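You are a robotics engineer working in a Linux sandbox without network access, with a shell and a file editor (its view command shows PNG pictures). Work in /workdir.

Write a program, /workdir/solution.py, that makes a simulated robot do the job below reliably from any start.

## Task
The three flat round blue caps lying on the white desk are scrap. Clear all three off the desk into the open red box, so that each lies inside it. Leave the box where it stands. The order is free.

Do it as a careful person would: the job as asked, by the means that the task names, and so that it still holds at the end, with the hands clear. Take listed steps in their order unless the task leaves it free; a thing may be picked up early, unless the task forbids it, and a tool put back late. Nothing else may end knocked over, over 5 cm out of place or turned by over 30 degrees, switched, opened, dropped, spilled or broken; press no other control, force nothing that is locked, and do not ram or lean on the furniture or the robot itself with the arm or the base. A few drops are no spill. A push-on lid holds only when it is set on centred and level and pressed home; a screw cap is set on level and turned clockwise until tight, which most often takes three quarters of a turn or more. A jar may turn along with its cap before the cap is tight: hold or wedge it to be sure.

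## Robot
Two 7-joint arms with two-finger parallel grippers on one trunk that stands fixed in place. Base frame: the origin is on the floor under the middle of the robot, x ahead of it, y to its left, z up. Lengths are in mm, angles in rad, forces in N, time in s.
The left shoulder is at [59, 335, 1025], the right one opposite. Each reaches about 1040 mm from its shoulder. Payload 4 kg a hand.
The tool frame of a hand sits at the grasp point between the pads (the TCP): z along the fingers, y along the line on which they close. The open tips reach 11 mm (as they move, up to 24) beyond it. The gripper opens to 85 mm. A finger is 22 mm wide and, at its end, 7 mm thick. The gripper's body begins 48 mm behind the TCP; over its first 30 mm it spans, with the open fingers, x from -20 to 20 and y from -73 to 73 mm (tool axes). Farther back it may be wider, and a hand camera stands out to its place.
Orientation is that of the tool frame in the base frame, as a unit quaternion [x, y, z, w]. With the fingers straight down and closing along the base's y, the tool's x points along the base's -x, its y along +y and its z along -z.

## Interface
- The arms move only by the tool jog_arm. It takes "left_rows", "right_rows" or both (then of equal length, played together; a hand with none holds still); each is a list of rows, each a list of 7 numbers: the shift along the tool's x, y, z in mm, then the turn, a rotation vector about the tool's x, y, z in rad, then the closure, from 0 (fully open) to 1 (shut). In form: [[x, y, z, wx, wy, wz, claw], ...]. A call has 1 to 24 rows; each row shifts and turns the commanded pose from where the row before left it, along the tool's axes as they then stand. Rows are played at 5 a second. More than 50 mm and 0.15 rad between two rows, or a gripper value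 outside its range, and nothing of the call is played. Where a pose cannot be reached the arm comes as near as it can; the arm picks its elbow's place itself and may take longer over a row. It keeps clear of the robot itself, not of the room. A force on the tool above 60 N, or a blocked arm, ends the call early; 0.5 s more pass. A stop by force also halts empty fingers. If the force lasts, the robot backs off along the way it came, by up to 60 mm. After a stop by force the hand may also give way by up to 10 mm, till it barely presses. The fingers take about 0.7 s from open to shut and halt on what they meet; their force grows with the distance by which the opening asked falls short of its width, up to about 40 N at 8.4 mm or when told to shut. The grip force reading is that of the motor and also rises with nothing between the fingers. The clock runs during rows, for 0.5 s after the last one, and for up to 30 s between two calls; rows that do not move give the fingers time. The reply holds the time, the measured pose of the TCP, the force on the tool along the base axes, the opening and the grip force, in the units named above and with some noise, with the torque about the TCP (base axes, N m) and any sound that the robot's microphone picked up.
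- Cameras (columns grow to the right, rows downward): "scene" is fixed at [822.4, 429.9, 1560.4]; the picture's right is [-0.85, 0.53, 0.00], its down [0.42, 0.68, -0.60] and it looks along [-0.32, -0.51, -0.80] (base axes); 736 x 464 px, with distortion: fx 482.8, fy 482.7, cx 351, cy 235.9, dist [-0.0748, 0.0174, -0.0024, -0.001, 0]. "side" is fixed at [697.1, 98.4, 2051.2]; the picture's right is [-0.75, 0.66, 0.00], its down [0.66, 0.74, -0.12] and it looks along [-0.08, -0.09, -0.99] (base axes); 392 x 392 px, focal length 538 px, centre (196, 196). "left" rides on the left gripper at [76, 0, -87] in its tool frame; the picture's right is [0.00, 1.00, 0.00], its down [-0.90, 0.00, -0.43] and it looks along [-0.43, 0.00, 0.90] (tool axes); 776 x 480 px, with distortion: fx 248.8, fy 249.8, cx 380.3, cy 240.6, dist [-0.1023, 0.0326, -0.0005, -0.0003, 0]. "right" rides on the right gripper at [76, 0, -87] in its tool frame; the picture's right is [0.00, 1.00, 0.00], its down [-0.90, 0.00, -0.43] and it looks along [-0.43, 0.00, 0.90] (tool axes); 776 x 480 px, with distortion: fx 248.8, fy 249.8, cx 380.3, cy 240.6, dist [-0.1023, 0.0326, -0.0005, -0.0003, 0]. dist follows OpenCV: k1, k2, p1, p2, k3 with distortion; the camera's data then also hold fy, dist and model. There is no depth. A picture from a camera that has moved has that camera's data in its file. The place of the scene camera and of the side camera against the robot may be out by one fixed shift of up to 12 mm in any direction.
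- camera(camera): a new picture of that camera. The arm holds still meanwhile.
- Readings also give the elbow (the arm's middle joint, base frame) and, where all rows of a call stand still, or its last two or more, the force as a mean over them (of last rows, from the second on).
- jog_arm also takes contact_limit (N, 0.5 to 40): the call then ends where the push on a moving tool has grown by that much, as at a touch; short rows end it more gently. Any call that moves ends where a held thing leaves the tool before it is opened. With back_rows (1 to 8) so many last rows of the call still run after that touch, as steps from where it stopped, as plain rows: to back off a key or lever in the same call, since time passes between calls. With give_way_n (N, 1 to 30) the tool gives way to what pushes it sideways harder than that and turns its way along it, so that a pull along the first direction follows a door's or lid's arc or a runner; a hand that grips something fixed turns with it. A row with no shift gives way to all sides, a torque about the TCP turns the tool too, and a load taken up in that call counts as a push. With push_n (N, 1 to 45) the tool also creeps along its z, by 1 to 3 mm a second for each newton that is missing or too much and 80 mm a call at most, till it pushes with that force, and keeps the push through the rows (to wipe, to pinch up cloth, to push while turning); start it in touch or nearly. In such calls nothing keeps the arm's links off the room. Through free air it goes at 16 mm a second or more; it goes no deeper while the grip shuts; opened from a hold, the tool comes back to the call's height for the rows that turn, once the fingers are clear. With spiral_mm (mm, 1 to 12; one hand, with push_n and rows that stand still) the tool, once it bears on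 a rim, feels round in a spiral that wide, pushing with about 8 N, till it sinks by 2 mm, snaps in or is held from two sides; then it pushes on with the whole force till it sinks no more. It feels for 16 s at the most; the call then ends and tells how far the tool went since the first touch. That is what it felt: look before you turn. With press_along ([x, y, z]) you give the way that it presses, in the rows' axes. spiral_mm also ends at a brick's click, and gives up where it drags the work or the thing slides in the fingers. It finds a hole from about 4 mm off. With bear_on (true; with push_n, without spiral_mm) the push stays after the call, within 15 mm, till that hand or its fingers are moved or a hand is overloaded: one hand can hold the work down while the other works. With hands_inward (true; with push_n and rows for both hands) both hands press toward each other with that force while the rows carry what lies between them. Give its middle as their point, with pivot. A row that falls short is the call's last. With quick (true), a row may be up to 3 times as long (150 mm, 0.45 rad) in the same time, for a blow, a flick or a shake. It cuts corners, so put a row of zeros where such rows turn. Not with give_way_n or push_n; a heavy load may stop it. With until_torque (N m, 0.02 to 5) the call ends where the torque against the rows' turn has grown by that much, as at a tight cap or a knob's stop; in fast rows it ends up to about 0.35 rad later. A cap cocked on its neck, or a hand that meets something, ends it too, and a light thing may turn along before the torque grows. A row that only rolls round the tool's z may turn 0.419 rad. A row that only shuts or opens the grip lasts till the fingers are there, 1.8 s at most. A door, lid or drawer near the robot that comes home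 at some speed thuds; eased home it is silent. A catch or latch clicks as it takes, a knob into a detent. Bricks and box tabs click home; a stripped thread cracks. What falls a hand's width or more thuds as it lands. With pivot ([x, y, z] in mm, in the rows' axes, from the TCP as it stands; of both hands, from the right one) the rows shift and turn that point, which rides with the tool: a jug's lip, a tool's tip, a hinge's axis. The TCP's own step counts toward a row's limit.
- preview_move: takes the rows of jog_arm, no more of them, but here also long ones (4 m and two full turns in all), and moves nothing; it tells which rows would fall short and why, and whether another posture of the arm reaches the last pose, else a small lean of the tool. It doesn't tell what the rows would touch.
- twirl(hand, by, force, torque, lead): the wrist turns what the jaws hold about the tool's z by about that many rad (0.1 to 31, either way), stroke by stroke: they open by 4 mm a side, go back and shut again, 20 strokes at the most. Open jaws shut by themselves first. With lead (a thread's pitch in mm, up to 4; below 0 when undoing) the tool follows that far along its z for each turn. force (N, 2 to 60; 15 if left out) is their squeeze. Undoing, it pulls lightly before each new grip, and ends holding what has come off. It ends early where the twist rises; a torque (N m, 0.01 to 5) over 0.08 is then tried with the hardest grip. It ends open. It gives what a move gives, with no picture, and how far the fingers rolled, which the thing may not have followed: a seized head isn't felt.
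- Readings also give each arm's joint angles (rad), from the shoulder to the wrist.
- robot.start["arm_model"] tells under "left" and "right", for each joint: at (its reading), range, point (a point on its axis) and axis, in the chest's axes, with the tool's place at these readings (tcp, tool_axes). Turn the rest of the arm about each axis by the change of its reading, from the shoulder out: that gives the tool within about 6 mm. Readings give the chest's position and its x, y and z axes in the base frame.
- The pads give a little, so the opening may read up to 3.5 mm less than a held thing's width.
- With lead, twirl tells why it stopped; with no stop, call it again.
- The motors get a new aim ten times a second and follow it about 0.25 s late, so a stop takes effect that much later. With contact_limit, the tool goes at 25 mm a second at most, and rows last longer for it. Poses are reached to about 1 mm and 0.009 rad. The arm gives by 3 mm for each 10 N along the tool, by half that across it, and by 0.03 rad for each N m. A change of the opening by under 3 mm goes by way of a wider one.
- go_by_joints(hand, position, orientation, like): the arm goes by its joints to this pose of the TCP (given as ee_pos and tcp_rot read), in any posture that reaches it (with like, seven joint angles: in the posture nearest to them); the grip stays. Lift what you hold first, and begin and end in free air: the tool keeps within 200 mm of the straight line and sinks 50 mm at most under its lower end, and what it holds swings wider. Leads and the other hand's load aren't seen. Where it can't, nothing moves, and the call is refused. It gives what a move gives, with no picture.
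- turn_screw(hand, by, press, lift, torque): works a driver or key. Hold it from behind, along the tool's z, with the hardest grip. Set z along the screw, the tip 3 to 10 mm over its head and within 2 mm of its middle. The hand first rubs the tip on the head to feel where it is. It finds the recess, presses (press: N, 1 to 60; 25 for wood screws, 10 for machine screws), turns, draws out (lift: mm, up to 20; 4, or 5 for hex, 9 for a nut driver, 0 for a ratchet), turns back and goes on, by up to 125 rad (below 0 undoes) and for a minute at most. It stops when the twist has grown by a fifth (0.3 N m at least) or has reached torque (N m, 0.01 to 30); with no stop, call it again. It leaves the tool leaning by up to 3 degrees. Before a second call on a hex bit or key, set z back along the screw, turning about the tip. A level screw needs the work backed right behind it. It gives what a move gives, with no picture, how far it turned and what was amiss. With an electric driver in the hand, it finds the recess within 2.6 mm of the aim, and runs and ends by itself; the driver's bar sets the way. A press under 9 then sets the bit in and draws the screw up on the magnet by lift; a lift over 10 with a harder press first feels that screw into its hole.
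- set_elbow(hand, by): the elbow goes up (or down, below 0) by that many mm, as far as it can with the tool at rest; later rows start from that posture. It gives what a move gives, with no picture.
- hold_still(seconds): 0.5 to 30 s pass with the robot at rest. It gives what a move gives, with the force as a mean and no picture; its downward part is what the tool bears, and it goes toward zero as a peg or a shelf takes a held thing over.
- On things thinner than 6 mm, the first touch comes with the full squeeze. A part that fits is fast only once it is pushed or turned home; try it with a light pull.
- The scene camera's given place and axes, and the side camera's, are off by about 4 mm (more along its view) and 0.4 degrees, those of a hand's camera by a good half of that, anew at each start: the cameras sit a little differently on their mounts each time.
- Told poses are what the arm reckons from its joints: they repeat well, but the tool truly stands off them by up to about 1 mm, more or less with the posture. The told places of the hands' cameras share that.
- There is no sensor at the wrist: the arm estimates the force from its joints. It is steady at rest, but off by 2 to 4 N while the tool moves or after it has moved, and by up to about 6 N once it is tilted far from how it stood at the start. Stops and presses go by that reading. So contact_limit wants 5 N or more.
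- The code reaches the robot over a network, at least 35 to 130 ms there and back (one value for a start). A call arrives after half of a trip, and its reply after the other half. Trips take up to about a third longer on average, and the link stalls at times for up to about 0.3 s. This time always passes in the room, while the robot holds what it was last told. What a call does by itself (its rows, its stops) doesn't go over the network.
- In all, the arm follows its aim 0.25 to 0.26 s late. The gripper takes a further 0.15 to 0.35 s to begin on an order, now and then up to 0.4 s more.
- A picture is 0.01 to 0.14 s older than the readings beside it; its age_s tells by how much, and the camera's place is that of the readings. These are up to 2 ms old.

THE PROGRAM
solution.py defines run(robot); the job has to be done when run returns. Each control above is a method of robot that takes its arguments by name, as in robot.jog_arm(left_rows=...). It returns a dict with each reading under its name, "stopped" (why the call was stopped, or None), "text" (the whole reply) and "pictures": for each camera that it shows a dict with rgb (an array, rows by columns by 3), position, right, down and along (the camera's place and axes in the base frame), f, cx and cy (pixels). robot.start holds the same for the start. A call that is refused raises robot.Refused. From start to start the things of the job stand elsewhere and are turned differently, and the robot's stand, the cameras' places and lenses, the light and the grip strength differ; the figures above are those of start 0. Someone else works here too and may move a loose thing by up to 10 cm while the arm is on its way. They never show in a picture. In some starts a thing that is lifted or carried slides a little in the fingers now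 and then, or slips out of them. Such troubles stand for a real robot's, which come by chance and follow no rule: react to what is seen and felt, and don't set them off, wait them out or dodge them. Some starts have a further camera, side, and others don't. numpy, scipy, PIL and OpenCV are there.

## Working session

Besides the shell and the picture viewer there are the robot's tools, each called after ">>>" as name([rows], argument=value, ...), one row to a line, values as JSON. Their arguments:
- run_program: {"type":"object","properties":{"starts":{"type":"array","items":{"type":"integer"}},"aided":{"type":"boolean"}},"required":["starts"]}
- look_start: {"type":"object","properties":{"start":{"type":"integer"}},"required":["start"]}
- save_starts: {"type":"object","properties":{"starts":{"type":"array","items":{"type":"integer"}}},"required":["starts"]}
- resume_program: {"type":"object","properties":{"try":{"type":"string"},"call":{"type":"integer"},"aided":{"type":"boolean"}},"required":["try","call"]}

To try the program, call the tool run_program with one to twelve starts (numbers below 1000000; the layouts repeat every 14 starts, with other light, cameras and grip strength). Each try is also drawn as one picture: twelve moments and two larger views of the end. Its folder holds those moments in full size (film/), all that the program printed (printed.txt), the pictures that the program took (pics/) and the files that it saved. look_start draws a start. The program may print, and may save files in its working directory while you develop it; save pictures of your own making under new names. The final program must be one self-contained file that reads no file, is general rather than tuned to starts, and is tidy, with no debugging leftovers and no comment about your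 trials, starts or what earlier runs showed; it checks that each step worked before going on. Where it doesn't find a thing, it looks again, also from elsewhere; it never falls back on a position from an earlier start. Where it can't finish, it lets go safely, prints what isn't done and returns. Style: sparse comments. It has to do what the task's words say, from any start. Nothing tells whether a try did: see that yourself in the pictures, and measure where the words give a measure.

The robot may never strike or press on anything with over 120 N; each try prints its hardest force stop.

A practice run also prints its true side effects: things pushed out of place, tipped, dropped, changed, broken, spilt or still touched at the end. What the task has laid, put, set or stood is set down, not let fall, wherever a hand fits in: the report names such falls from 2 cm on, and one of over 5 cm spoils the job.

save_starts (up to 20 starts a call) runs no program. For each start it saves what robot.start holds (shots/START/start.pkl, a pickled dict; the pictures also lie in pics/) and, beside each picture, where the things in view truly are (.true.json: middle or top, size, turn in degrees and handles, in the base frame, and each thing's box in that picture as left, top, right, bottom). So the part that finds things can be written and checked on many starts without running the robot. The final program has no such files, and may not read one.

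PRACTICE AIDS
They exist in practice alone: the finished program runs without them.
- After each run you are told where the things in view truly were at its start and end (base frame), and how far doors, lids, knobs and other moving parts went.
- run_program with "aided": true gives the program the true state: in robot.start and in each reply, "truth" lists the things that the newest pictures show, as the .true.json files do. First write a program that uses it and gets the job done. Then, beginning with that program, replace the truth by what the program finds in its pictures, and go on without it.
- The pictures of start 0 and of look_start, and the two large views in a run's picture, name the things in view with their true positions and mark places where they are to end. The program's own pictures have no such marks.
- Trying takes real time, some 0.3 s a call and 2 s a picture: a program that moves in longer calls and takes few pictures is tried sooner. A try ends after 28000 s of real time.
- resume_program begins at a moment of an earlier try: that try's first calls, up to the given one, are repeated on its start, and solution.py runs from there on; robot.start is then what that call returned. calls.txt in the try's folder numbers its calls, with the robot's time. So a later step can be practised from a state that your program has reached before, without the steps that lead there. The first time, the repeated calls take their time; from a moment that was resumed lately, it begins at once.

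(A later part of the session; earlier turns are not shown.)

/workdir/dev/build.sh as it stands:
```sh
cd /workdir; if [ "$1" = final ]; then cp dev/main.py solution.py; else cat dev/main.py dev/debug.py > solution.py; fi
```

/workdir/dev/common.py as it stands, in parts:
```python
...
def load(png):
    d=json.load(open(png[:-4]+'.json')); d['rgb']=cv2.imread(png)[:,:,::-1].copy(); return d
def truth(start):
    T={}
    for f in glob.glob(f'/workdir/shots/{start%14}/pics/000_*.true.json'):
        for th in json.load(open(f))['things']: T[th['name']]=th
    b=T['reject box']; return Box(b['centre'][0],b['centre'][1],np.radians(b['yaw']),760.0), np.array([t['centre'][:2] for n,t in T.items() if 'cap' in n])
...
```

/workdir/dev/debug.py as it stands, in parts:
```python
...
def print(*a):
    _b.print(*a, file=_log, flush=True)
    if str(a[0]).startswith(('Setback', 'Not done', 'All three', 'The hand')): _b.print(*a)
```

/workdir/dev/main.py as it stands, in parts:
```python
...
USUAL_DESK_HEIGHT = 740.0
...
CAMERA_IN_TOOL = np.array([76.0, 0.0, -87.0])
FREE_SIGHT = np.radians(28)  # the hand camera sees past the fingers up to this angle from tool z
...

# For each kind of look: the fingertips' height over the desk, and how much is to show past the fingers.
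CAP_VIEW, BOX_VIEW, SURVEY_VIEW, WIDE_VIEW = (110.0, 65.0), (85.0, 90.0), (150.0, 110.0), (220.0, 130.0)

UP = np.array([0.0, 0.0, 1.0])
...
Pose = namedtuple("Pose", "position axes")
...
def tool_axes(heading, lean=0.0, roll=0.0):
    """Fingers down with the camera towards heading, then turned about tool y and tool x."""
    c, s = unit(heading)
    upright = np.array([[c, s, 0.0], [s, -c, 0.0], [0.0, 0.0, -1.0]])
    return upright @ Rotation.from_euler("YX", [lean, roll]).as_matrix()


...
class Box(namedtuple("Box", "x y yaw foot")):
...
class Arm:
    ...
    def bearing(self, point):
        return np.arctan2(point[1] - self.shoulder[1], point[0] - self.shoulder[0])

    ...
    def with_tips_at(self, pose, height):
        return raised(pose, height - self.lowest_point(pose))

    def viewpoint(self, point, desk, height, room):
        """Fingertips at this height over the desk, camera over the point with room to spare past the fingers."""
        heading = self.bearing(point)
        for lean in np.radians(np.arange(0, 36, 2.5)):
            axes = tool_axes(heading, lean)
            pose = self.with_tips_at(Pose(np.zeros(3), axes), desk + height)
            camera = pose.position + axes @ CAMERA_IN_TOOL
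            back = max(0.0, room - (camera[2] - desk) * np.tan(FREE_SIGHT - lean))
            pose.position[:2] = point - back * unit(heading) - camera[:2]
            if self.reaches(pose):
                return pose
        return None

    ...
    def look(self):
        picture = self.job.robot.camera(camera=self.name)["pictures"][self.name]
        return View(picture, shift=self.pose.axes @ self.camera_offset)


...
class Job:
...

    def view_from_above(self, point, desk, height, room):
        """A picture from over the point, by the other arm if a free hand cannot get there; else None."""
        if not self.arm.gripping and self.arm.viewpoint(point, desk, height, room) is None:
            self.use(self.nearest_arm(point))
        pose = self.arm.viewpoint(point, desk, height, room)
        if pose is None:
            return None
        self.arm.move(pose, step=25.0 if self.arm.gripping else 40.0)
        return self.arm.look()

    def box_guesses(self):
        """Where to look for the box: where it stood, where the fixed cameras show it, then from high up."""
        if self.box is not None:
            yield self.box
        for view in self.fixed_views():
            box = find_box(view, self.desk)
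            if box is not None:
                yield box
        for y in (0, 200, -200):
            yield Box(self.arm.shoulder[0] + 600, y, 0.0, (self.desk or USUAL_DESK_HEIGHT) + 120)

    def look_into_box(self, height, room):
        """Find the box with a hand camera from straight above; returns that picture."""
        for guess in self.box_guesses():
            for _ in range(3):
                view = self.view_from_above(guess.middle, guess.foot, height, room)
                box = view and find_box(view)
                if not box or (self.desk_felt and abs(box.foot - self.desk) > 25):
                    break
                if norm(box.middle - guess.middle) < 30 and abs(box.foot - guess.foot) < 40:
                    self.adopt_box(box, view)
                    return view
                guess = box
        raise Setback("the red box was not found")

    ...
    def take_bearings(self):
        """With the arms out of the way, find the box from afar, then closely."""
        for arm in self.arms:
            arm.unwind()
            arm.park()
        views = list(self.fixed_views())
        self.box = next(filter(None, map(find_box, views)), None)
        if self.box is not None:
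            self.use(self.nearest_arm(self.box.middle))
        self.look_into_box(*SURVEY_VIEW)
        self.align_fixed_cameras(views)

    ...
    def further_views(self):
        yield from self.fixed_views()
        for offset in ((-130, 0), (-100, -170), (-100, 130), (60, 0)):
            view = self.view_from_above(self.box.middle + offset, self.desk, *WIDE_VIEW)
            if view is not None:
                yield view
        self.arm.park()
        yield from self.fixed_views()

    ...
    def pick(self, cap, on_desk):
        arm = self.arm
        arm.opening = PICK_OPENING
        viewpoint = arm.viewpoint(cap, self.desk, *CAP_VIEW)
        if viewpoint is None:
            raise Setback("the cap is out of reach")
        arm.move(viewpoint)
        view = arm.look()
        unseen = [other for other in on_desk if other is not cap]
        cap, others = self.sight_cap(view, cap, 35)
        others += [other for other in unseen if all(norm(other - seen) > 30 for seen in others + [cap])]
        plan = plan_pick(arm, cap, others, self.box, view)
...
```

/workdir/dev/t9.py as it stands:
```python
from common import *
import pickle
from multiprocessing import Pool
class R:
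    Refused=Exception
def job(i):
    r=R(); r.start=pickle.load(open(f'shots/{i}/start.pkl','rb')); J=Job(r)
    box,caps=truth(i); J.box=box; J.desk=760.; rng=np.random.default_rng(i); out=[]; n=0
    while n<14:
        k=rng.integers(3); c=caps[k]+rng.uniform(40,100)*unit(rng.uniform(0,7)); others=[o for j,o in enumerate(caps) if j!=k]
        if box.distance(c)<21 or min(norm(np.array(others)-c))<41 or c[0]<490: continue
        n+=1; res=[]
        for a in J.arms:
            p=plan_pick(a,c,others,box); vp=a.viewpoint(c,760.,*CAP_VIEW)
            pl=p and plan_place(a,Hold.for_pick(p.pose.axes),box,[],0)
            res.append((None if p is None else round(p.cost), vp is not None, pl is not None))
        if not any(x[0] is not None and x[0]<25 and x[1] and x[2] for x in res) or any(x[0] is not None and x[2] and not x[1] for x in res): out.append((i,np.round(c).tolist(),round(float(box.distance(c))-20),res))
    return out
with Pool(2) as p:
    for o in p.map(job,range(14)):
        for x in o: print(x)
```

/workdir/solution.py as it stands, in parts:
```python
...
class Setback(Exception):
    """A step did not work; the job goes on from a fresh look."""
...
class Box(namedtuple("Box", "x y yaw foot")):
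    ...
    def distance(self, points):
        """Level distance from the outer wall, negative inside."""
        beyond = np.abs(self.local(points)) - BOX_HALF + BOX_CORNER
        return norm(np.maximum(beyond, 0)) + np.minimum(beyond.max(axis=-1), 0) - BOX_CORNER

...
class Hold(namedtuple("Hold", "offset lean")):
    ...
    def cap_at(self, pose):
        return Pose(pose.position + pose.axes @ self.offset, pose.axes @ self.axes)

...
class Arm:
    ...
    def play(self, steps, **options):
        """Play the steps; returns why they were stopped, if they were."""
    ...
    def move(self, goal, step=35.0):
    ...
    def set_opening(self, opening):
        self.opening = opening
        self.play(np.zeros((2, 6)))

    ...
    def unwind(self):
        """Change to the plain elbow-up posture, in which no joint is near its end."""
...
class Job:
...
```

```bash
cd /workdir && sed -n 756,860p dev/main.py; cat runs/013_start46/log.txt | cut -c1-200 | grep -v "rows=" | tail -60
```

```text
    def checked_hold(self, view, hold):
        """The hold as it now is. The cap lies midway between the pads, which shows the camera's sideways error."""
        seen = find_hold(view, self.arm.pose, hold)
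        if seen is None:
            return hold
        self.arm.camera_offset[1] -= seen.offset[1]
        return seen._replace(offset=seen.offset * (1, 0, 1))

    def place(self, hold, still_to_come):
        arm, margin = self.arm, WALL_MARGIN
        for attempt in range(5):
            view = self.look_into_box(*BOX_VIEW)
            hold = self.checked_hold(view, hold)
            plan = plan_place(arm, hold, self.box, self.caps_in(view)[1], still_to_come, margin)
            if plan is None:
                raise Setback("this arm cannot reach into the box")
            hover = arm.with_tips_at(plan.pose, self.desk + CARRY_HEIGHT)
            arm.move(hover, step=20.0)
            view = arm.look()
            if box_has_moved(view, self.box) or norm(self.checked_hold(view, hold).offset - hold.offset) > 4:
                continue
            if not arm.feel_down(raised(plan.pose, 10.0), 6.0, 8.0):
                arm.feel_down(plan.pose, 1.5, 7.0)
            if not arm.gripping:
                raise Setback("the cap slipped out of the fingers")
            cap = hold.cap_at(arm.pose).position
            drop = cap[2] - self.desk - BOX_FLOOR - FLANGE_HEIGHT
            if drop < LARGEST_DROP + 3 + 3 * attempt and lies_on_red(arm.look(), cap[:2], self.desk):
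                self.let_go()
                return
            arm.move(hover, step=15.0)
            margin = WALL_MARGIN + 2
        raise Setback("the cap could not be lowered into the box")

    def let_go(self):
        arm = self.arm
        arm.set_opening(RELEASE_OPENING)
        if arm.width < RELEASE_OPENING - 4:
            arm.set_opening(RELEASE_OPENING)
        self.pick_pose = None
        self.rise()

    def rise(self):
        arm = self.arm
        goal = arm.with_tips_at(arm.pose, self.desk + CARRY_HEIGHT)
        if goal.position[2] > arm.pose.position[2] + 2:
            arm.move(goal, step=15.0)

    def recover(self):
        """Bring the hand up clear of everything; a cap still held goes back to where it was taken."""
        arm = self.arm
        if self.desk is None:
            return
        self.rise()
        if arm.gripping and self.pick_pose is not None:
            arm.move(raised(self.pick_pose, CARRY_HEIGHT), step=25.0)
            arm.feel_down(self.pick_pose, 3.0, 8.0)
            self.let_go()
        self.pick_pose = None
        arm.opening = PICK_OPENING

    def clear_desk(self):
        """Returns what is left undone, or None."""
        undone = "the caps could not be looked for"
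        for _ in range(MAX_ROUNDS):
            try:
                self.recover()
                if self.desk is None:
                    self.take_bearings()
                on_desk, in_box = self.survey()
                if not on_desk and len(in_box) >= CAP_COUNT:
                    return None
                undone = f"{len(in_box)} of {CAP_COUNT} caps seen in the box, {len(on_desk)} on the desk"
                if not on_desk:
                    return undone
                arm, cap = self.choose(on_desk, in_box)
                self.use(arm)
                self.attempts.append((cap, arm))
                self.place(self.pick(cap, on_desk), len(on_desk) - 1)
            except (Setback, self.robot.Refused) as trouble:
                print("Setback:", trouble)
        return undone

    def withdraw(self):
        try:
            self.recover()
            self.arm.park()
        except (Setback, self.robot.Refused) as trouble:
            print("The hand could not be withdrawn:", trouble)


def run(robot):
    job = Job(robot)
    undone = job.clear_desk()
    job.withdraw()
    print(f"Not done: {undone}." if undone else "All three caps lie in the box.")
Setback INJECTED cameras []
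    box None
    box [584.8, -52.4, -0.2, 756.4]
    box [585.1, -50.2, 179.8, 758.3]
    adopt [585.1, -50.2, 179.8, 758.3] cam [0.0, 0.0, 0.0]
    box [585.1, -50.0, -0.2, 758.3]
    adopt [585.1, -50.0, -0.2, 758.3] cam [0.0, 0.0, 0.0]
    caps desk [[727.4, 85.1], [521.8, -144.5]] box []
    caps desk [[727.2, 84.7], [522.3, -144.5]] box []
    caps desk [[673.1, -161.4], [522.9, -143.1], [727.6, 85.7]] box []
CHOOSE right [673.1, -161.4]
    caps desk [[675.0, -164.1]] box []
PICK [675.0, -164.1] cost 0.8 h -15.0 lean 0.0
    caps desk [[675.0, -164.8], [728.4, 77.9], [527.4, -147.1]] box []
    caps desk [[675.0, -164.7]] box []
    caps desk [[676.1, -164.7]] box []
    slid [-5.3, 3.4, 7.3, -0.6]
    box [586.5, -49.0, 0.1, 754.6]
    adopt [588.7, -47.8, 0.1, 759.8] cam [2.5, -3.4, -5.2]
    slid [-1.7, -0.3, -0.1, -0.8]
    caps desk [[526.2, -141.8]] box []
PLACE uv [-0.0, 17.5] xy [588.7, -30.3] drop 2.8 h 90.0 tilt 5.0 inside []
    slid [-2.7, -1.4, -2.6, -1.3]
    box [589.8, -49.0, 0.0, 759.5]
    adopt [589.9, -48.9, 0.0, 759.8] cam [2.6, -1.7, -5.5]
    caps desk [[527.1, -142.8]] box [[590.6, -33.5]]
    caps desk [[527.1, -142.2]] box [[591.4, -32.6]]
    caps desk [[527.6, -142.8]] box []
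    caps desk [[526.6, -141.5]] box [[590.1, -31.6]]
    caps desk [[527.2, -142.6]] box [[591.6, -33.4]]
CHOOSE right [527.1, -142.8]
    caps desk [[527.2, -143.3]] box []
PICK [527.2, -143.3] cost 1.0 h 62.0 lean 0.0
    caps desk [[526.1, -142.0]] box [[589.9, -32.3]]
    caps desk [[526.1, -142.6]] box []
    caps desk [[526.0, -142.6]] box []
    slid [-1.4, 0.5, 2.9, 0.3]
    box [589.1, -48.9, 0.1, 760.1]
    adopt [589.0, -48.9, 0.1, 759.9] cam [2.5, -2.2, -5.3]
    slid [-0.5, 0.5, 1.3, -1.2]
    caps desk [] box [[590.0, -33.5]]
PLACE uv [-32.0, -17.5] xy [557.1, -66.4] drop 5.5 h 90.0 tilt 12.0 inside [[1.0, 15.4]]
    slid [-0.9, -1.1, 2.0, 0.8]
    box [590.0, -49.0, 0.0, 760.0]
    adopt [590.0, -49.0, 0.0, 759.9] cam [2.5, -1.7, -5.3]
    caps desk [] box [[590.6, -33.6], [559.4, -66.9]]
    caps desk [] box [[559.5, -66.0], [590.9, -32.7]]
    caps desk [] box [[560.2, -67.1]]
    caps desk [] box [[559.3, -65.8], [590.0, -31.6]]
    caps desk [] box [[589.8, -33.2], [559.8, -66.8]]
Not done: 2 of 3 caps seen in the box, 0 on the desk.
```

```bash
cd /workdir && python3 - <<'E'
import re
s=open('dev/main.py').read()
s=s.replace('''# For each kind of look: the fingertips' height over the desk, and how much is to show past the fingers.
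CAP_VIEW, BOX_VIEW, SURVEY_VIEW, WIDE_VIEW = (110.0, 65.0), (85.0, 90.0), (150.0, 110.0), (220.0, 130.0)
''','''# A look: the fingertips' height over the desk, how much is to show past the fingers, the least lean in degrees.
Look = namedtuple("Look", "height room lean")
CAP_LOOK, BOX_LOOK = Look(110.0, 65.0, 0), Look(85.0, 90.0, 0)
SURVEY_LOOK, WIDE_LOOK = Look(150.0, 110.0, 0), Look(220.0, 100.0, 20)
SEARCH_POINTS = np.array([(520.0, 0.0), (560.0, -200.0), (560.0, 200.0), (740.0, 0.0)])
''')
s=s.replace('''    def viewpoint(self, point, desk, height, room):
        """Fingertips at this height over the desk, camera over the point with room to spare past the fingers."""
        heading = self.bearing(point)
        for lean in np.radians(np.arange(0, 36, 2.5)):
            axes = tool_axes(heading, lean)
            pose = self.with_tips_at(Pose(np.zeros(3), axes), desk + height)
            camera = pose.position + axes @ CAMERA_IN_TOOL
            back = max(0.0, room - (camera[2] - desk) * np.tan(FREE_SIGHT - lean))
''','''    def viewpoint(self, point, desk, look):
        """The most upright reachable pose with the camera over the point, or None."""
        heading = self.bearing(point)
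        for lean in np.radians(np.arange(look.lean, 36, 2.5)):
            axes = tool_axes(heading, lean)
            pose = self.with_tips_at(Pose(np.zeros(3), axes), desk + look.height)
            camera = pose.position + axes @ CAMERA_IN_TOOL
            back = max(0.0, look.room - (camera[2] - desk) * np.tan(FREE_SIGHT - lean))
''')
s=s.replace('def view_from_above(self, point, desk, height, room):','def view_from_above(self, point, desk, look):')
s=s.replace('self.arm.viewpoint(point, desk, height, room)','self.arm.viewpoint(point, desk, look)')
s=s.replace('def look_into_box(self, height, room):','def look_into_box(self, look):')
s=s.replace('self.view_from_above(guess.middle, guess.foot, height, room)','self.view_from_above(guess.middle, guess.foot, look)')
s=s.replace('(*SURVEY_VIEW)','(SURVEY_LOOK)').replace('(*BOX_VIEW)','(BOX_LOOK)').replace('*CAP_VIEW','CAP_LOOK')
s=s.replace('''        for offset in ((-130, 0), (-100, -170), (-100, 130), (60, 0)):
            view = self.view_from_above(self.box.middle + offset, self.desk, *WIDE_VIEW)
''','''        for point in SEARCH_POINTS:
            view = self.view_from_above(point, self.desk, WIDE_LOOK)
''')
s=s.replace('''        for y in (0, 200, -200):
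            yield Box(self.arm.shoulder[0] + 600, y, 0.0, (self.desk or USUAL_DESK_HEIGHT) + 120)
''','''        for point in SEARCH_POINTS:
            yield Box(*point, 0.0, (self.desk or USUAL_DESK_HEIGHT) + 120)
''')
open('dev/main.py','w').write(s)
E
grep -n "_VIEW\|_LOOK" dev/main.py dev/t*.py dev/inj*.py | head -30
cat dev/common.py
python3 - <<'E'
import json,glob,pickle
import numpy as np
for k in range(14):
    f=glob.glob(f'/workdir/shots/{k}/**/*scene*.true.json',recursive=True)
    if not f: continue
    t=json.load(open(f[0]))
    st=pickle.load(open(f'/workdir/shots/{k}/start.pkl','rb'))
    things=t if isinstance(t,list) else t.get('things',t)
    print(k, st['chest position'], list(st['pictures']), [(x['name'][:8], x.get('middle') or x.get('top')) for x in things if 'cap' in x['name'] or 'box' in x['name']])
E
```

```text
dev/main.py:32:CAP_LOOK, BOX_LOOK = Look(110.0, 65.0, 0), Look(85.0, 90.0, 0)
dev/main.py:33:SURVEY_LOOK, WIDE_LOOK = Look(150.0, 110.0, 0), Look(220.0, 100.0, 20)
dev/main.py:661:        self.look_into_box(SURVEY_LOOK)
dev/main.py:666:        on_desk, in_box = self.caps_in(self.look_into_box(SURVEY_LOOK))
dev/main.py:677:            view = self.view_from_above(point, self.desk, WIDE_LOOK)
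dev/main.py:711:        viewpoint = arm.viewpoint(cap, self.desk, CAP_LOOK)
dev/main.py:771:            view = self.look_into_box(BOX_LOOK)
dev/t9.py:14:            p=plan_pick(a,c,others,box); vp=a.viewpoint(c,760.,*CAP_VIEW)
import sys,json,glob,os,re,numpy as np,cv2
sys.path.insert(0,'/workdir/dev')
from main import *
def load(png):
    d=json.load(open(png[:-4]+'.json')); d['rgb']=cv2.imread(png)[:,:,::-1].copy(); return d
def truth(start):
    T={}
    for f in glob.glob(f'/workdir/shots/{start%14}/pics/000_*.true.json'):
        for th in json.load(open(f))['things']: T[th['name']]=th
    b=T['reject box']; return Box(b['centre'][0],b['centre'][1],np.radians(b['yaw']),760.0), np.array([t['centre'][:2] for n,t in T.items() if 'cap' in n])
def pic_of(run,call):
    cams=[int(l.split()[0]) for l in open(f'/workdir/runs/{run}/calls.txt') if 'camera' in l]
    pics=[f for f in sorted(glob.glob(f'/workdir/runs/{run}/pics/*.png')) if '000_' not in f]
    assert len(cams)==len(pics),(len(cams),len(pics))
    return pics[cams.index(call)]
0 [-0.0, 0.1, 1024.7] ['scene', 'right', 'left', 'side'] [('dispense', None), ('reject b', None), ('stray cy', None), ('cylinder', None)]
1 [-0.0, 0.1, 1024.8] ['scene', 'right', 'left', 'side'] [('dispense', None), ('reject b', None), ('stray cy', None), ('cylinder', None)]
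2 [-0.1, 0.0, 1025.0] ['scene', 'right', 'left', 'side'] [('dispense', None), ('reject b', None), ('stray cy', None), ('cylinder', None)]
3 [0.0, 0.0, 1024.9] ['scene', 'right', 'left', 'side'] [('dispense', None), ('reject b', None), ('stray cy', None), ('cylinder', None)]
4 [0.1, 0.0, 1024.9] ['scene', 'right', 'left', 'side'] [('dispense', None), ('reject b', None), ('stray cy', None), ('cylinder', None)]
5 [-0.1, 0.0, 1024.7] ['scene', 'right', 'left', 'side'] [('dispense', None), ('reject b', None), ('stray cy', None), ('cylinder', None)]
6 [0.1, 0.1, 1024.9] ['scene', 'right', 'left', 'side'] [('dispense', None), ('reject b', None), ('stray cy', None), ('cylinder', None)]
7 [-0.0, -0.0, 1024.9] ['scene', 'right', 'left', 'side'] [('dispense', None), ('reject b', None), ('stray cy', None), ('cylinder', None)]
8 [-0.1, -0.0, 1024.8] ['scene', 'right', 'left', 'side'] [('dispense', None), ('reject b', None), ('stray cy', None), ('cylinder', None)]
9 [-0.1, 0.1, 1024.7] ['scene', 'right', 'left', 'side'] [('dispense', None), ('reject b', None), ('stray cy', None), ('cylinder', None)]
10 [-0.1, -0.0, 1024.9] ['scene', 'right', 'left', 'side'] [('dispense', None), ('reject b', None), ('stray cy', None), ('cylinder', None)]
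11 [-0.0, 0.1, 1024.9] ['scene', 'right', 'left', 'side'] [('dispense', None), ('reject b', None), ('stray cy', None), ('cylinder', None)]
12 [-0.0, 0.1, 1024.8] ['scene', 'right', 'left', 'side'] [('dispense', None), ('reject b', None), ('stray cy', None), ('cylinder', None)]
13 [-0.0, 0.2, 1024.8] ['scene', 'right', 'left', 'side'] [('dispense', None), ('reject b', None), ('stray cy', None), ('cylinder', None)]
```

```bash
cd /workdir && sed -i 's/\*CAP_VIEW/CAP_LOOK/' dev/t9.py && python3 - <<'E'
import sys; sys.path.insert(0,'dev')
from common import *
import pickle
for k in range(14):
    b,c=truth(k)
    st=pickle.load(open(f'shots/{k}/start.pkl','rb'))
    print(k,np.round([b.x,b.y,np.degrees(b.yaw)]),np.round(c).tolist(), st['arm_model']['left']['point'][1])
E
cat > dev/inject4.py <<'E'

# ---- development: no fixed cameras ----
_init = Job.__init__
def _i(job, robot):
    _init(job, robot)
    job.fixed_cameras.clear()
Job.__init__ = _i
E
sh dev/build.sh && cat dev/inject4.py >> solution.py
```

```text
0 [770.  50. -90.] [[631.0, -82.0], [742.0, 164.0], [776.0, -93.0]] [59.3, 335.3, 0.0]
1 [667.  51.  94.] [[731.0, -139.0], [529.0, 61.0], [610.0, -182.0]] [60.7, 335.3, 0.0]
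2 [720.   0. -90.] [[521.0, -118.0], [635.0, 142.0], [713.0, -154.0]] [59.5, 335.4, 0.0]
3 [748. -78.  78.] [[644.0, 120.0], [576.0, -36.0], [591.0, -165.0]] [60.6, 335.3, 0.0]
4 [588. -48.   0.] [[729.0, 87.0], [675.0, -160.0], [525.0, -142.0]] [60.8, 335.3, 0.0]
5 [700. -53.  95.] [[690.0, 156.0], [545.0, -65.0], [522.0, 31.0]] [59.4, 335.3, 0.0]
6 [770.  50. -90.] [[670.0, -121.0], [641.0, 123.0], [571.0, 154.0]] [60.1, 335.4, 0.0]
7 [690.   9.  91.] [[707.0, 125.0], [527.0, 126.0], [605.0, -163.0]] [57.7, 334.9, 0.0]
8 [720.   0. -90.] [[593.0, -100.0], [532.0, 172.0], [523.0, -12.0]] [60.7, 335.3, 0.0]
9 [663. -67.  86.] [[624.0, -195.0], [521.0, 124.0], [528.0, -74.0]] [61.2, 335.2, 0.0]
10 [679.  46. -48.] [[528.0, 7.0], [588.0, 208.0], [542.0, -133.0]] [63.4, 325.9, 0.0]
11 [720.  50. -90.] [[582.0, -45.0], [559.0, 181.0], [621.0, 172.0]] [58.9, 335.3, 0.0]
12 [704. 137. -90.] [[619.0, -89.0], [547.0, 105.0], [706.0, -17.0]] [60.5, 335.4, 0.0]
13 [726. -23. -97.] [[682.0, -144.0], [622.0, 118.0], [611.0, -206.0]] [58.2, 335.0, 0.0]
```

>>> run_program(starts=[46,10,13,9])

```text
start 46: the program ran to its end; ended at 145 s after 94 calls; force stops 0; side effects: none; picture: runs/014_start46/film.png
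truly, at the start (base frame, mm): dispensed cylinder cap middle [729.0, 87.0, 764.0], turned 25.0 degrees; reject box middle [588.0, -48.0, 787.0], turned 0.0 degrees; stray cylinder cap middle [675.0, -160.0, 764.0], turned -24.0 degrees; cylinder cap middle [525.0, -142.0, 764.0], turned 49.0 degrees; air shut-off valve middle [359.0, 662.0, 934.0], turned to 90.0 degrees (shut 0.0, open 90.0); emergency stop middle [444.0, 648.0, 888.0], slid to 0.0 (shut 0.0, open 7.0); pressure knob middle [292.0, 661.0, 934.0], turned to 90.0 degrees (shut -90.0, open 90.0); stopper switch middle [444.0, 704.0, 870.0], turned to 0.0 degrees (shut 0.0, open 60.0); belt selector middle [515.0, 701.0, 870.0], turned to 0.0 degrees (shut -50.0, open 50.0); reset key middle [584.0, 695.0, 865.0], slid to -0.0 (shut 0.0, open 3.0); spring feed key middle [622.0, 695.0, 865.0], slid to -0.0 (shut 0.0, open 3.0); cleaning brush middle [470.0, 775.0, 817.0], turned 180.0 degrees; main switch middle [648.0, 650.0, 869.0], turned to 90.0 degrees (shut 0.0, open 90.0); cap feed key middle [660.0, 695.0, 865.0], slid to -0.0 (shut 0.0, open 3.0); test key middle [560.0, 844.0, 845.0], slid to -0.0 (shut 0.0, open 3.0); leak tester guard middle [620.0, 833.0, 867.0], turned to 0.0 degrees (shut 0.0, open 100.0)
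truly, at the end (base frame, mm): dispensed cylinder cap middle [621.0, -67.0, 768.0], turned -34.0 degrees; reject box middle [588.0, -48.0, 787.0], turned 0.0 degrees; stray cylinder cap middle [588.0, -32.0, 768.0], turned 79.0 degrees; cylinder cap middle [560.0, -66.0, 768.0], turned 34.0 degrees; air shut-off valve middle [359.0, 662.0, 934.0], turned to 90.0 degrees (shut 0.0, open 90.0); emergency stop middle [444.0, 648.0, 888.0], slid to 0.0 (shut 0.0, open 7.0); pressure knob middle [292.0, 661.0, 934.0], turned to 90.0 degrees (shut -90.0, open 90.0); stopper switch middle [444.0, 704.0, 870.0], turned to 0.0 degrees (shut 0.0, open 60.0); belt selector middle [515.0, 701.0, 870.0], turned to 0.0 degrees (shut -50.0, open 50.0); main switch middle [648.0, 650.0, 869.0], turned to 90.0 degrees (shut 0.0, open 90.0); reset key middle [584.0, 695.0, 865.0], slid to -0.0 (shut 0.0, open 3.0)
truly, parts that move: air shut-off valve turns from 0 (shut) to 90 (open) degrees: 90 at the start, 90 to 90 on the way, 90 at the end; emergency stop slides from 0 (shut) to 7 (open) mm: 0 at the start, 0 to 0 on the way, 0 at the end; pressure knob turns from -90 (shut) to 90 (open) degrees: 90 at the start, 90 to 90 on the way, 90 at the end; stopper switch turns from 0 (shut) to 60 (open) degrees: 0 at the start, 0 to 0 on the way, 0 at the end; belt selector turns from -50 (shut) to 50 (open) degrees: 0 at the start, 0 to 0 on the way, 0 at the end; reset key slides from 0 (shut) to 3 (open) mm: -0 at the start, -0 to -0 on the way, -0 at the end; spring feed key slides from 0 (shut) to 3 (open) mm: -0 at the start, -0 to -0 on the way, -0 at the end; main switch turns from 0 (shut) to 90 (open) degrees: 90 at the start, 90 to 90 on the way, 90 at the end
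All three caps lie in the box.

start 10: the program ran to its end; ended at 139 s after 92 calls; force stops 0; side effects: none; picture: runs/014_start10/film.png
truly, at the start (base frame, mm): dispensed cylinder cap middle [528.0, 7.0, 764.0], turned 110.0 degrees; reject box middle [679.0, 46.0, 787.0], turned -48.0 degrees; stray cylinder cap middle [588.0, 208.0, 764.0], turned 92.0 degrees; cylinder cap middle [542.0, -133.0, 764.0], turned -118.0 degrees; network plug middle [832.0, -154.0, 774.0], turned -94.0 degrees
truly, at the end (base frame, mm): dispensed cylinder cap middle [650.0, 56.0, 768.0], turned -174.0 degrees; reject box middle [679.0, 46.0, 787.0], turned -48.0 degrees; stray cylinder cap middle [692.0, 12.0, 768.0], turned 144.0 degrees; cylinder cap middle [693.0, 58.0, 768.0], turned -34.0 degrees
All three caps lie in the box.

start 13: the program ran to its end; ended at 162 s after 107 calls; force stops 0; side effects: none; picture: runs/014_start13/film.png
truly, at the start (base frame, mm): dispensed cylinder cap middle [682.0, -144.0, 764.0], turned 129.0 degrees; reject box middle [726.0, -23.0, 787.0], turned -97.0 degrees; stray cylinder cap middle [622.0, 118.0, 764.0], turned 124.0 degrees; cylinder cap middle [611.0, -206.0, 764.0], turned -135.0 degrees
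truly, at the end (base frame, mm): dispensed cylinder cap middle [709.0, -20.0, 768.0], turned 100.0 degrees; reject box middle [726.0, -23.0, 787.0], turned -97.0 degrees; stray cylinder cap middle [739.0, -54.0, 768.0], turned 63.0 degrees; cylinder cap middle [748.0, 7.0, 768.0], turned -152.0 degrees; emergency stop middle [494.0, 648.0, 888.0], slid to 0.0 (shut 0.0, open 7.0); stopper switch middle [494.0, 704.0, 870.0], turned to 0.0 degrees (shut 0.0, open 60.0); belt selector middle [565.0, 701.0, 870.0], turned to 0.0 degrees (shut -50.0, open 50.0)
truly, parts that move: air shut-off valve turns from 0 (shut) to 90 (open) degrees: 90 at the start, 90 to 90 on the way, 90 at the end; pressure knob turns from -90 (shut) to 90 (open) degrees: 90 at the start, 90 to 90 on the way, 90 at the end; emergency stop slides from 0 (shut) to 7 (open) mm: 0 at the start, 0 to 0 on the way, 0 at the end; stopper switch turns from 0 (shut) to 60 (open) degrees: 0 at the start, 0 to 0 on the way, 0 at the end; belt selector turns from -50 (shut) to 50 (open) degrees: 0 at the start, 0 to 0 on the way, 0 at the end
Setback: the cap is no longer where it was seen
All three caps lie in the box.

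start 9: the program ran to its end; ended at 132 s after 95 calls; force stops 0; side effects: none; picture: runs/014_start9/film.png
truly, at the start (base frame, mm): dispensed cylinder cap middle [624.0, -195.0, 764.0], turned -139.0 degrees; reject box middle [663.0, -67.0, 787.0], turned 86.0 degrees; stray cylinder cap middle [521.0, 124.0, 764.0], turned 44.0 degrees; cylinder cap middle [528.0, -74.0, 764.0], turned 55.0 degrees; network plug middle [832.0, -254.0, 774.0], turned -94.0 degrees
truly, at the end (base frame, mm): dispensed cylinder cap middle [683.0, -71.0, 768.0], turned 173.0 degrees; reject box middle [663.0, -67.0, 787.0], turned 86.0 degrees; stray cylinder cap middle [646.0, -98.0, 768.0], turned -4.0 degrees; cylinder cap middle [652.0, -39.0, 768.0], turned 22.0 degrees; emergency stop middle [444.0, 648.0, 888.0], slid to 0.0 (shut 0.0, open 7.0); belt selector middle [515.0, 701.0, 870.0], turned to 0.0 degrees (shut -50.0, open 50.0); main switch middle [648.0, 650.0, 869.0], turned to 90.0 degrees (shut 0.0, open 90.0); reset key middle [584.0, 695.0, 865.0], slid to -0.0 (shut 0.0, open 3.0)
truly, parts that move: air shut-off valve turns from 0 (shut) to 90 (open) degrees: 90 at the start, 90 to 90 on the way, 90 at the end; emergency stop slides from 0 (shut) to 7 (open) mm: 0 at the start, 0 to 0 on the way, 0 at the end; pressure knob turns from -90 (shut) to 90 (open) degrees: 90 at the start, 90 to 90 on the way, 90 at the end; stopper switch turns from 0 (shut) to 60 (open) degrees: 0 at the start, 0 to 0 on the way, 0 at the end; belt selector turns from -50 (shut) to 50 (open) degrees: 0 at the start, 0 to 0 on the way, 0 at the end; main switch turns from 0 (shut) to 90 (open) degrees: 90 at the start, 90 to 90 on the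 way, 90 at the end; reset key slides from 0 (shut) to 3 (open) mm: -0 at the start, -0 to -0 on the way, -0 at the end; enter key slides from 0 (shut) to 2 (open) mm: -0 at the start, -0 to -0 on the way, -0 at the end
All three caps lie in the box.
```

```bash
cd /workdir && cat dev/inject.py; cat dev/lg; cat runs/014_start13/log.txt | grep -v "rows=" | cut -c1-160 | head -50
```

```text
# ---- development: drop the cap on purpose ----
import os as _os
_rng = np.random.default_rng()
_left = [2]
_orig_play = Arm.play
def _drop_play(arm, steps, **k):
    moving = np.abs(np.array(steps)[:, :3]).sum() > 25
    if arm.gripping and moving and _left[0] and _rng.random() < 0.3:
        _left[0] -= 1
        n = len(steps); j = int(_rng.integers(0, n))
        rows = [[*map(float, s), 1.0 if i < j else 0.4] for i, s in enumerate(steps)][:min(j + 2, 23)] + [[0, 0, 0, 0, 0, 0, 0.4]]
        arm.job.state.update(arm.job.robot.jog_arm(**{arm.name + '_rows': rows}, **k))
        arm.job.state.update(arm.job.robot.jog_arm(**{arm.name + '_rows': [[0, 0, 0, 0, 0, 0, 0.4]] * 2}))
        arm.job.state.update(arm.job.robot.jog_arm(**{arm.name + '_rows': [[0, 0, 0, 0, 0, 0, 1.0]] * 2}))
        print('Setback INJECTED drop at', arm.job.state[arm.name + '_ee_pos'], arm.width)
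        return 'injected'
    return _orig_play(arm, steps, **k)
Arm.play = _drop_play
#!/bin/sh
sed "s/stopped in row/STOP/; s/(left hand): the force.*//; s/(right hand): the force.*//; s/{'contact_limit': /L/; s/ q7=[^ ]* el=[^ ]*//; s/, /,/g" "$@" | cut -c1-150
    box None
    box [731.4, -16.6, 83.0, 745.6]
    box [724.4, -22.1, 82.7, 753.5]
    adopt [724.4, -22.1, 82.7, 753.5] cam [0.0, 0.0, 0.0]
    box [724.6, -21.9, 82.8, 753.7]
    adopt [724.6, -21.9, 82.8, 753.7] cam [0.0, 0.0, 0.0]
    caps desk [[680.0, -143.5], [608.5, -205.9], [620.5, 120.2]] box []
    caps desk [[682.7, -144.1], [611.3, -206.1], [623.5, 118.9]] box []
CHOOSE right [680.0, -143.5]
    caps desk [[622.0, 127.6], [684.8, -144.7], [610.3, -209.6]] box []
PICK [684.8, -144.7] cost 1.0 h 57.0 lean 0.0
    caps desk [[682.1, -146.8], [607.1, -211.9]] box []
    caps desk [[612.1, -93.6], [602.3, -216.7]] box []
Setback: the cap is no longer where it was seen
    box [728.7, -23.0, 82.9, 762.4]
    adopt [728.7, -23.0, 82.9, 762.4] cam [0.0, 0.0, 0.0]
    caps desk [[624.5, 118.4], [622.7, -93.5], [613.1, -206.5]] box []
    caps desk [[625.0, 118.9], [623.0, -93.4], [613.3, -206.8]] box []
CHOOSE right [622.7, -93.5]
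    caps desk [[623.0, -94.0], [613.5, -207.0]] box []
PICK [623.0, -94.0] cost 0.0 h 23.0 lean 0.0
    caps desk [[624.5, 117.6], [622.5, -94.1], [613.2, -207.4]] box []
    caps desk [[622.1, -94.0]] box []
    caps desk [[620.3, -94.8]] box []
    slid [1.0, 0.3, -0.9, 0.6]
    box [728.7, -22.8, 82.9, 762.9]
    adopt [727.5, -23.3, 82.9, 760.2] cam [-1.3, -0.3, 2.7]
    slid [0.4, -0.2, 1.6, -0.8]
    caps desk [[623.5, 118.2], [612.1, -207.1]] box []
PLACE uv [0.0, 17.5] xy [710.1, -21.2] drop 3.3 h -7.0 tilt 8.0 inside []
    slid [-1.1, -0.2, -1.0, 0.5]
    box [727.4, -24.1, 82.9, 759.6]
    adopt [727.7, -24.0, 82.9, 760.2] cam [-1.0, 0.0, 2.1]
    caps desk [[623.6, 117.4]] box [[710.9, -20.8]]
    caps desk [[624.8, 118.6], [613.2, -206.8]] box []
CHOOSE right [613.2, -206.8]
    caps desk [[612.4, -207.2]] box []
PICK [612.4, -207.2] cost 0.0 h 13.0 lean 0.0
    caps desk [[611.8, -207.5]] box [[710.9, -20.2]]
    caps desk [[611.4, -207.4]] box []
    caps desk [[611.2, -207.4]] box []
    slid [0.1, 0.3, 0.5, -0.4]
    box [727.2, -23.2, 83.0, 760.1]
    adopt [727.3, -23.1, 83.0, 760.2] cam [-0.9, -0.3, 2.0]
    slid [-0.5, -0.0, 1.5, -0.3]
    caps desk [[623.0, 118.4]] box [[710.5, -19.8]]
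PLACE uv [32.0, -17.5] xy [748.6, 6.5] drop 7.0 h -6.0 tilt 16.0 inside [[1.2, 17.0]]
    slid [0.5, -0.4, -1.5, -1.0]
    box [727.8, -23.7, 82.9, 760.4]
    adopt [727.7, -23.8, 82.9, 760.2] cam [-1.0, 0.2, 2.1]
```

View /workdir/runs/014_start13/film.png

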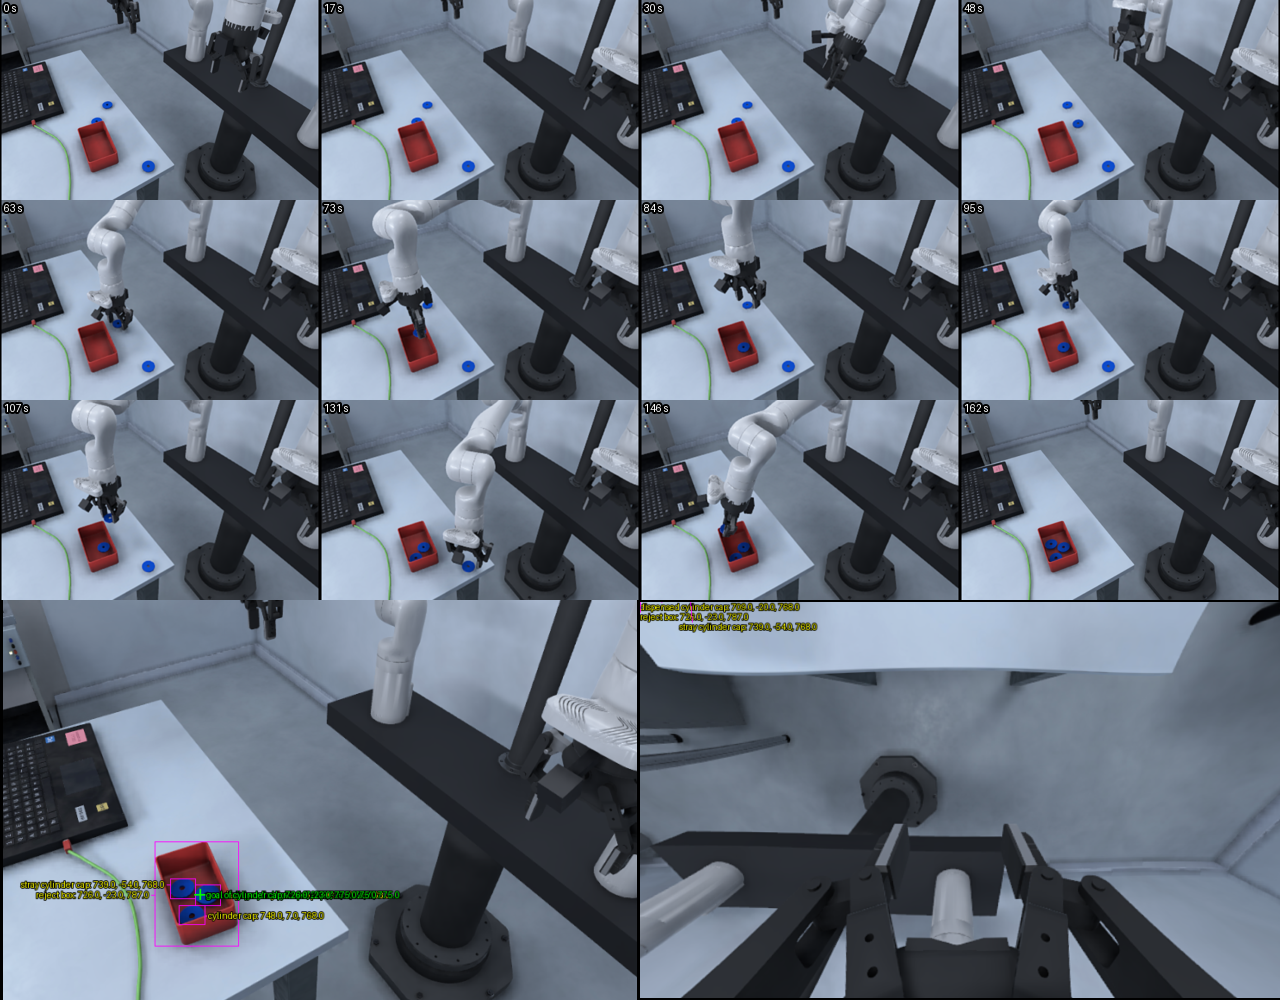

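```bash
cd /workdir && cat > dev/inject5.py <<'E'

# ---- development: turn the first cap over ----
_pick = Job.pick
_todo = [1]
def _p(job, cap, on_desk):
    hold = _pick(job, cap, on_desk)
    if _todo:
        _todo.pop()
        arm = job.arm
        def go(p, axes):
            job.state.update(job.robot.go_by_joints(hand=arm.name, position=list(map(float, p)), orientation=Rotation.from_matrix(axes).as_quat().tolist()))
        h = arm.bearing((570, 0))
        axes = tool_axes(h, np.radians(112))
        arm.move(Pose(np.array([560, 0, job.desk + 230.]), tool_axes(h)))
        go((560, 0, job.desk + 230), axes)
        for d in ([0, 0, -150.],):
            d = np.array(d); arm.play([[*(axes.T @ d / 8), 0, 0, 0]] * 8)
        arm.set_opening(85.0); arm.set_opening(85.0)
        arm.play([[*(axes.T @ np.array([-60, 0, 0.]) / 3), 0, 0, 0]] * 3)
        arm.play([[*(axes.T @ np.array([0, 0, 200.]) / 8), 0, 0, 0]] * 8)
        arm.unwind()
        raise Setback('INJECTED flip')
    return hold
Job.pick = _p
E
sh dev/build.sh && cat dev/inject5.py >> solution.py
```

```text
(no output)
```

>>> run_program(starts=[0,6,13])

```text
start 0: the program ran to its end; ended at 183 s after 115 calls; force stops 0; side effects: none; picture: runs/015_start0/film.png
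truly, at the start (base frame, mm): dispensed cylinder cap middle [631.0, -82.0, 764.0], turned 123.0 degrees; reject box middle [770.0, 50.0, 787.0], turned -90.0 degrees; stray cylinder cap middle [742.0, 164.0, 764.0], turned 68.0 degrees; cylinder cap middle [776.0, -93.0, 764.0], turned -140.0 degrees
truly, at the end (base frame, mm): dispensed cylinder cap middle [791.0, 19.0, 768.0], turned 146.0 degrees; reject box middle [770.0, 50.0, 787.0], turned -90.0 degrees; stray cylinder cap middle [760.0, 50.0, 768.0], turned 153.0 degrees; cylinder cap middle [792.0, 83.0, 768.0], turned -171.0 degrees
truly, parts that move: air shut-off valve turns from 0 (shut) to 90 (open) degrees: 90 at the start, 90 to 90 on the way, 90 at the end; enter key slides from 0 (shut) to 2 (open) mm: -0 at the start, -0 to -0 on the way, -0 at the end; laptop lid turns from 0 (shut) to 130 (open) degrees: 112 at the start, 112 to 112 on the way, 112 at the end
Setback: it found no way there; nothing moved
All three caps lie in the box.

start 6: the program ran to its end; ended at 169 s after 120 calls; force stops 0; side effects: none; picture: runs/015_start6/film.png
truly, at the start (base frame, mm): dispensed cylinder cap middle [670.0, -121.0, 764.0], turned -139.0 degrees; reject box middle [770.0, 50.0, 787.0], turned -90.0 degrees; stray cylinder cap middle [641.0, 123.0, 764.0], turned 104.0 degrees; cylinder cap middle [571.0, 154.0, 764.0], turned 142.0 degrees
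truly, at the end (base frame, mm): dispensed cylinder cap middle [790.0, 16.0, 768.0], turned -104.0 degrees; reject box middle [770.0, 50.0, 787.0], turned -90.0 degrees; stray cylinder cap middle [789.0, 84.0, 768.0], turned 59.0 degrees; cylinder cap middle [758.0, 40.0, 770.0], turned 168.0 degrees; air shut-off valve middle [409.0, 762.0, 934.0], turned to 90.0 degrees (shut 0.0, open 90.0); pressure knob middle [342.0, 761.0, 934.0], turned to 90.0 degrees (shut -90.0, open 90.0)
truly, parts that move: air shut-off valve turns from 0 (shut) to 90 (open) degrees: 90 at the start, 90 to 90 on the way, 90 at the end; pressure knob turns from -90 (shut) to 90 (open) degrees: 90 at the start, 90 to 90 on the way, 90 at the end; enter key slides from 0 (shut) to 2 (open) mm: -0 at the start, -0 to -0 on the way, -0 at the end
Setback: it found no way there; nothing moved
All three caps lie in the box.

start 13: the program ran to its end; ended at 162 s after 112 calls; force stops 0; side effects: none; picture: runs/015_start13/film.png
truly, at the start (base frame, mm): dispensed cylinder cap middle [682.0, -144.0, 764.0], turned 129.0 degrees; reject box middle [726.0, -23.0, 787.0], turned -97.0 degrees; stray cylinder cap middle [622.0, 118.0, 764.0], turned 124.0 degrees; cylinder cap middle [611.0, -206.0, 764.0], turned -135.0 degrees
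truly, at the end (base frame, mm): dispensed cylinder cap middle [744.0, -58.0, 768.0], turned 64.0 degrees; reject box middle [726.0, -23.0, 787.0], turned -97.0 degrees; stray cylinder cap middle [750.0, 7.0, 768.0], turned 78.0 degrees; cylinder cap middle [711.0, -21.0, 768.0], turned -154.0 degrees; air shut-off valve middle [409.0, 662.0, 934.0], turned to 90.0 degrees (shut 0.0, open 90.0); pressure knob middle [342.0, 661.0, 934.0], turned to 90.0 degrees (shut -90.0, open 90.0); emergency stop middle [494.0, 648.0, 888.0], slid to 0.0 (shut 0.0, open 7.0); stopper switch middle [494.0, 704.0, 870.0], turned to 0.0 degrees (shut 0.0, open 60.0); belt selector middle [565.0, 701.0, 870.0], turned to 0.0 degrees (shut -50.0, open 50.0)
truly, parts that move: air shut-off valve turns from 0 (shut) to 90 (open) degrees: 90 at the start, 90 to 90 on the way, 90 at the end; pressure knob turns from -90 (shut) to 90 (open) degrees: 90 at the start, 90 to 90 on the way, 90 at the end; emergency stop slides from 0 (shut) to 7 (open) mm: 0 at the start, 0 to 0 on the way, 0 at the end; stopper switch turns from 0 (shut) to 60 (open) degrees: 0 at the start, 0 to 0 on the way, 0 at the end; belt selector turns from -50 (shut) to 50 (open) degrees: 0 at the start, 0 to 0 on the way, 0 at the end
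Setback: it found no way there; nothing moved
All three caps lie in the box.
```

```bash
cd /workdir && cat > dev/inject5.py <<'E'

# ---- development: let a cap fall on the rim ----
_pick = Job.pick
_todo = [1, 1]
_rng = np.random.default_rng()
def _p(job, cap, on_desk):
    hold = _pick(job, cap, on_desk)
    if _todo:
        _todo.pop()
        arm, box = job.arm, job.box
        here = hold.cap_at(arm.pose).position
        out = _rng.uniform(0, 14)
        line = np.linspace(here[:2], box.middle, 400)
        p = line[np.argmax(box.distance(line) < out)]
        goal = Pose(arm.pose.position + np.append(p - here[:2], 10), arm.pose.axes)
        arm.move(goal)
        arm.set_opening(70.0); arm.set_opening(70.0)
        job.robot.camera(camera=arm.name)
        raise Setback(f'INJECTED rim drop {out:.0f} mm outside at {p.round()}')
    return hold
Job.pick = _p
E
sh dev/build.sh && cat dev/inject5.py >> solution.py
```

```text
(no output)
```

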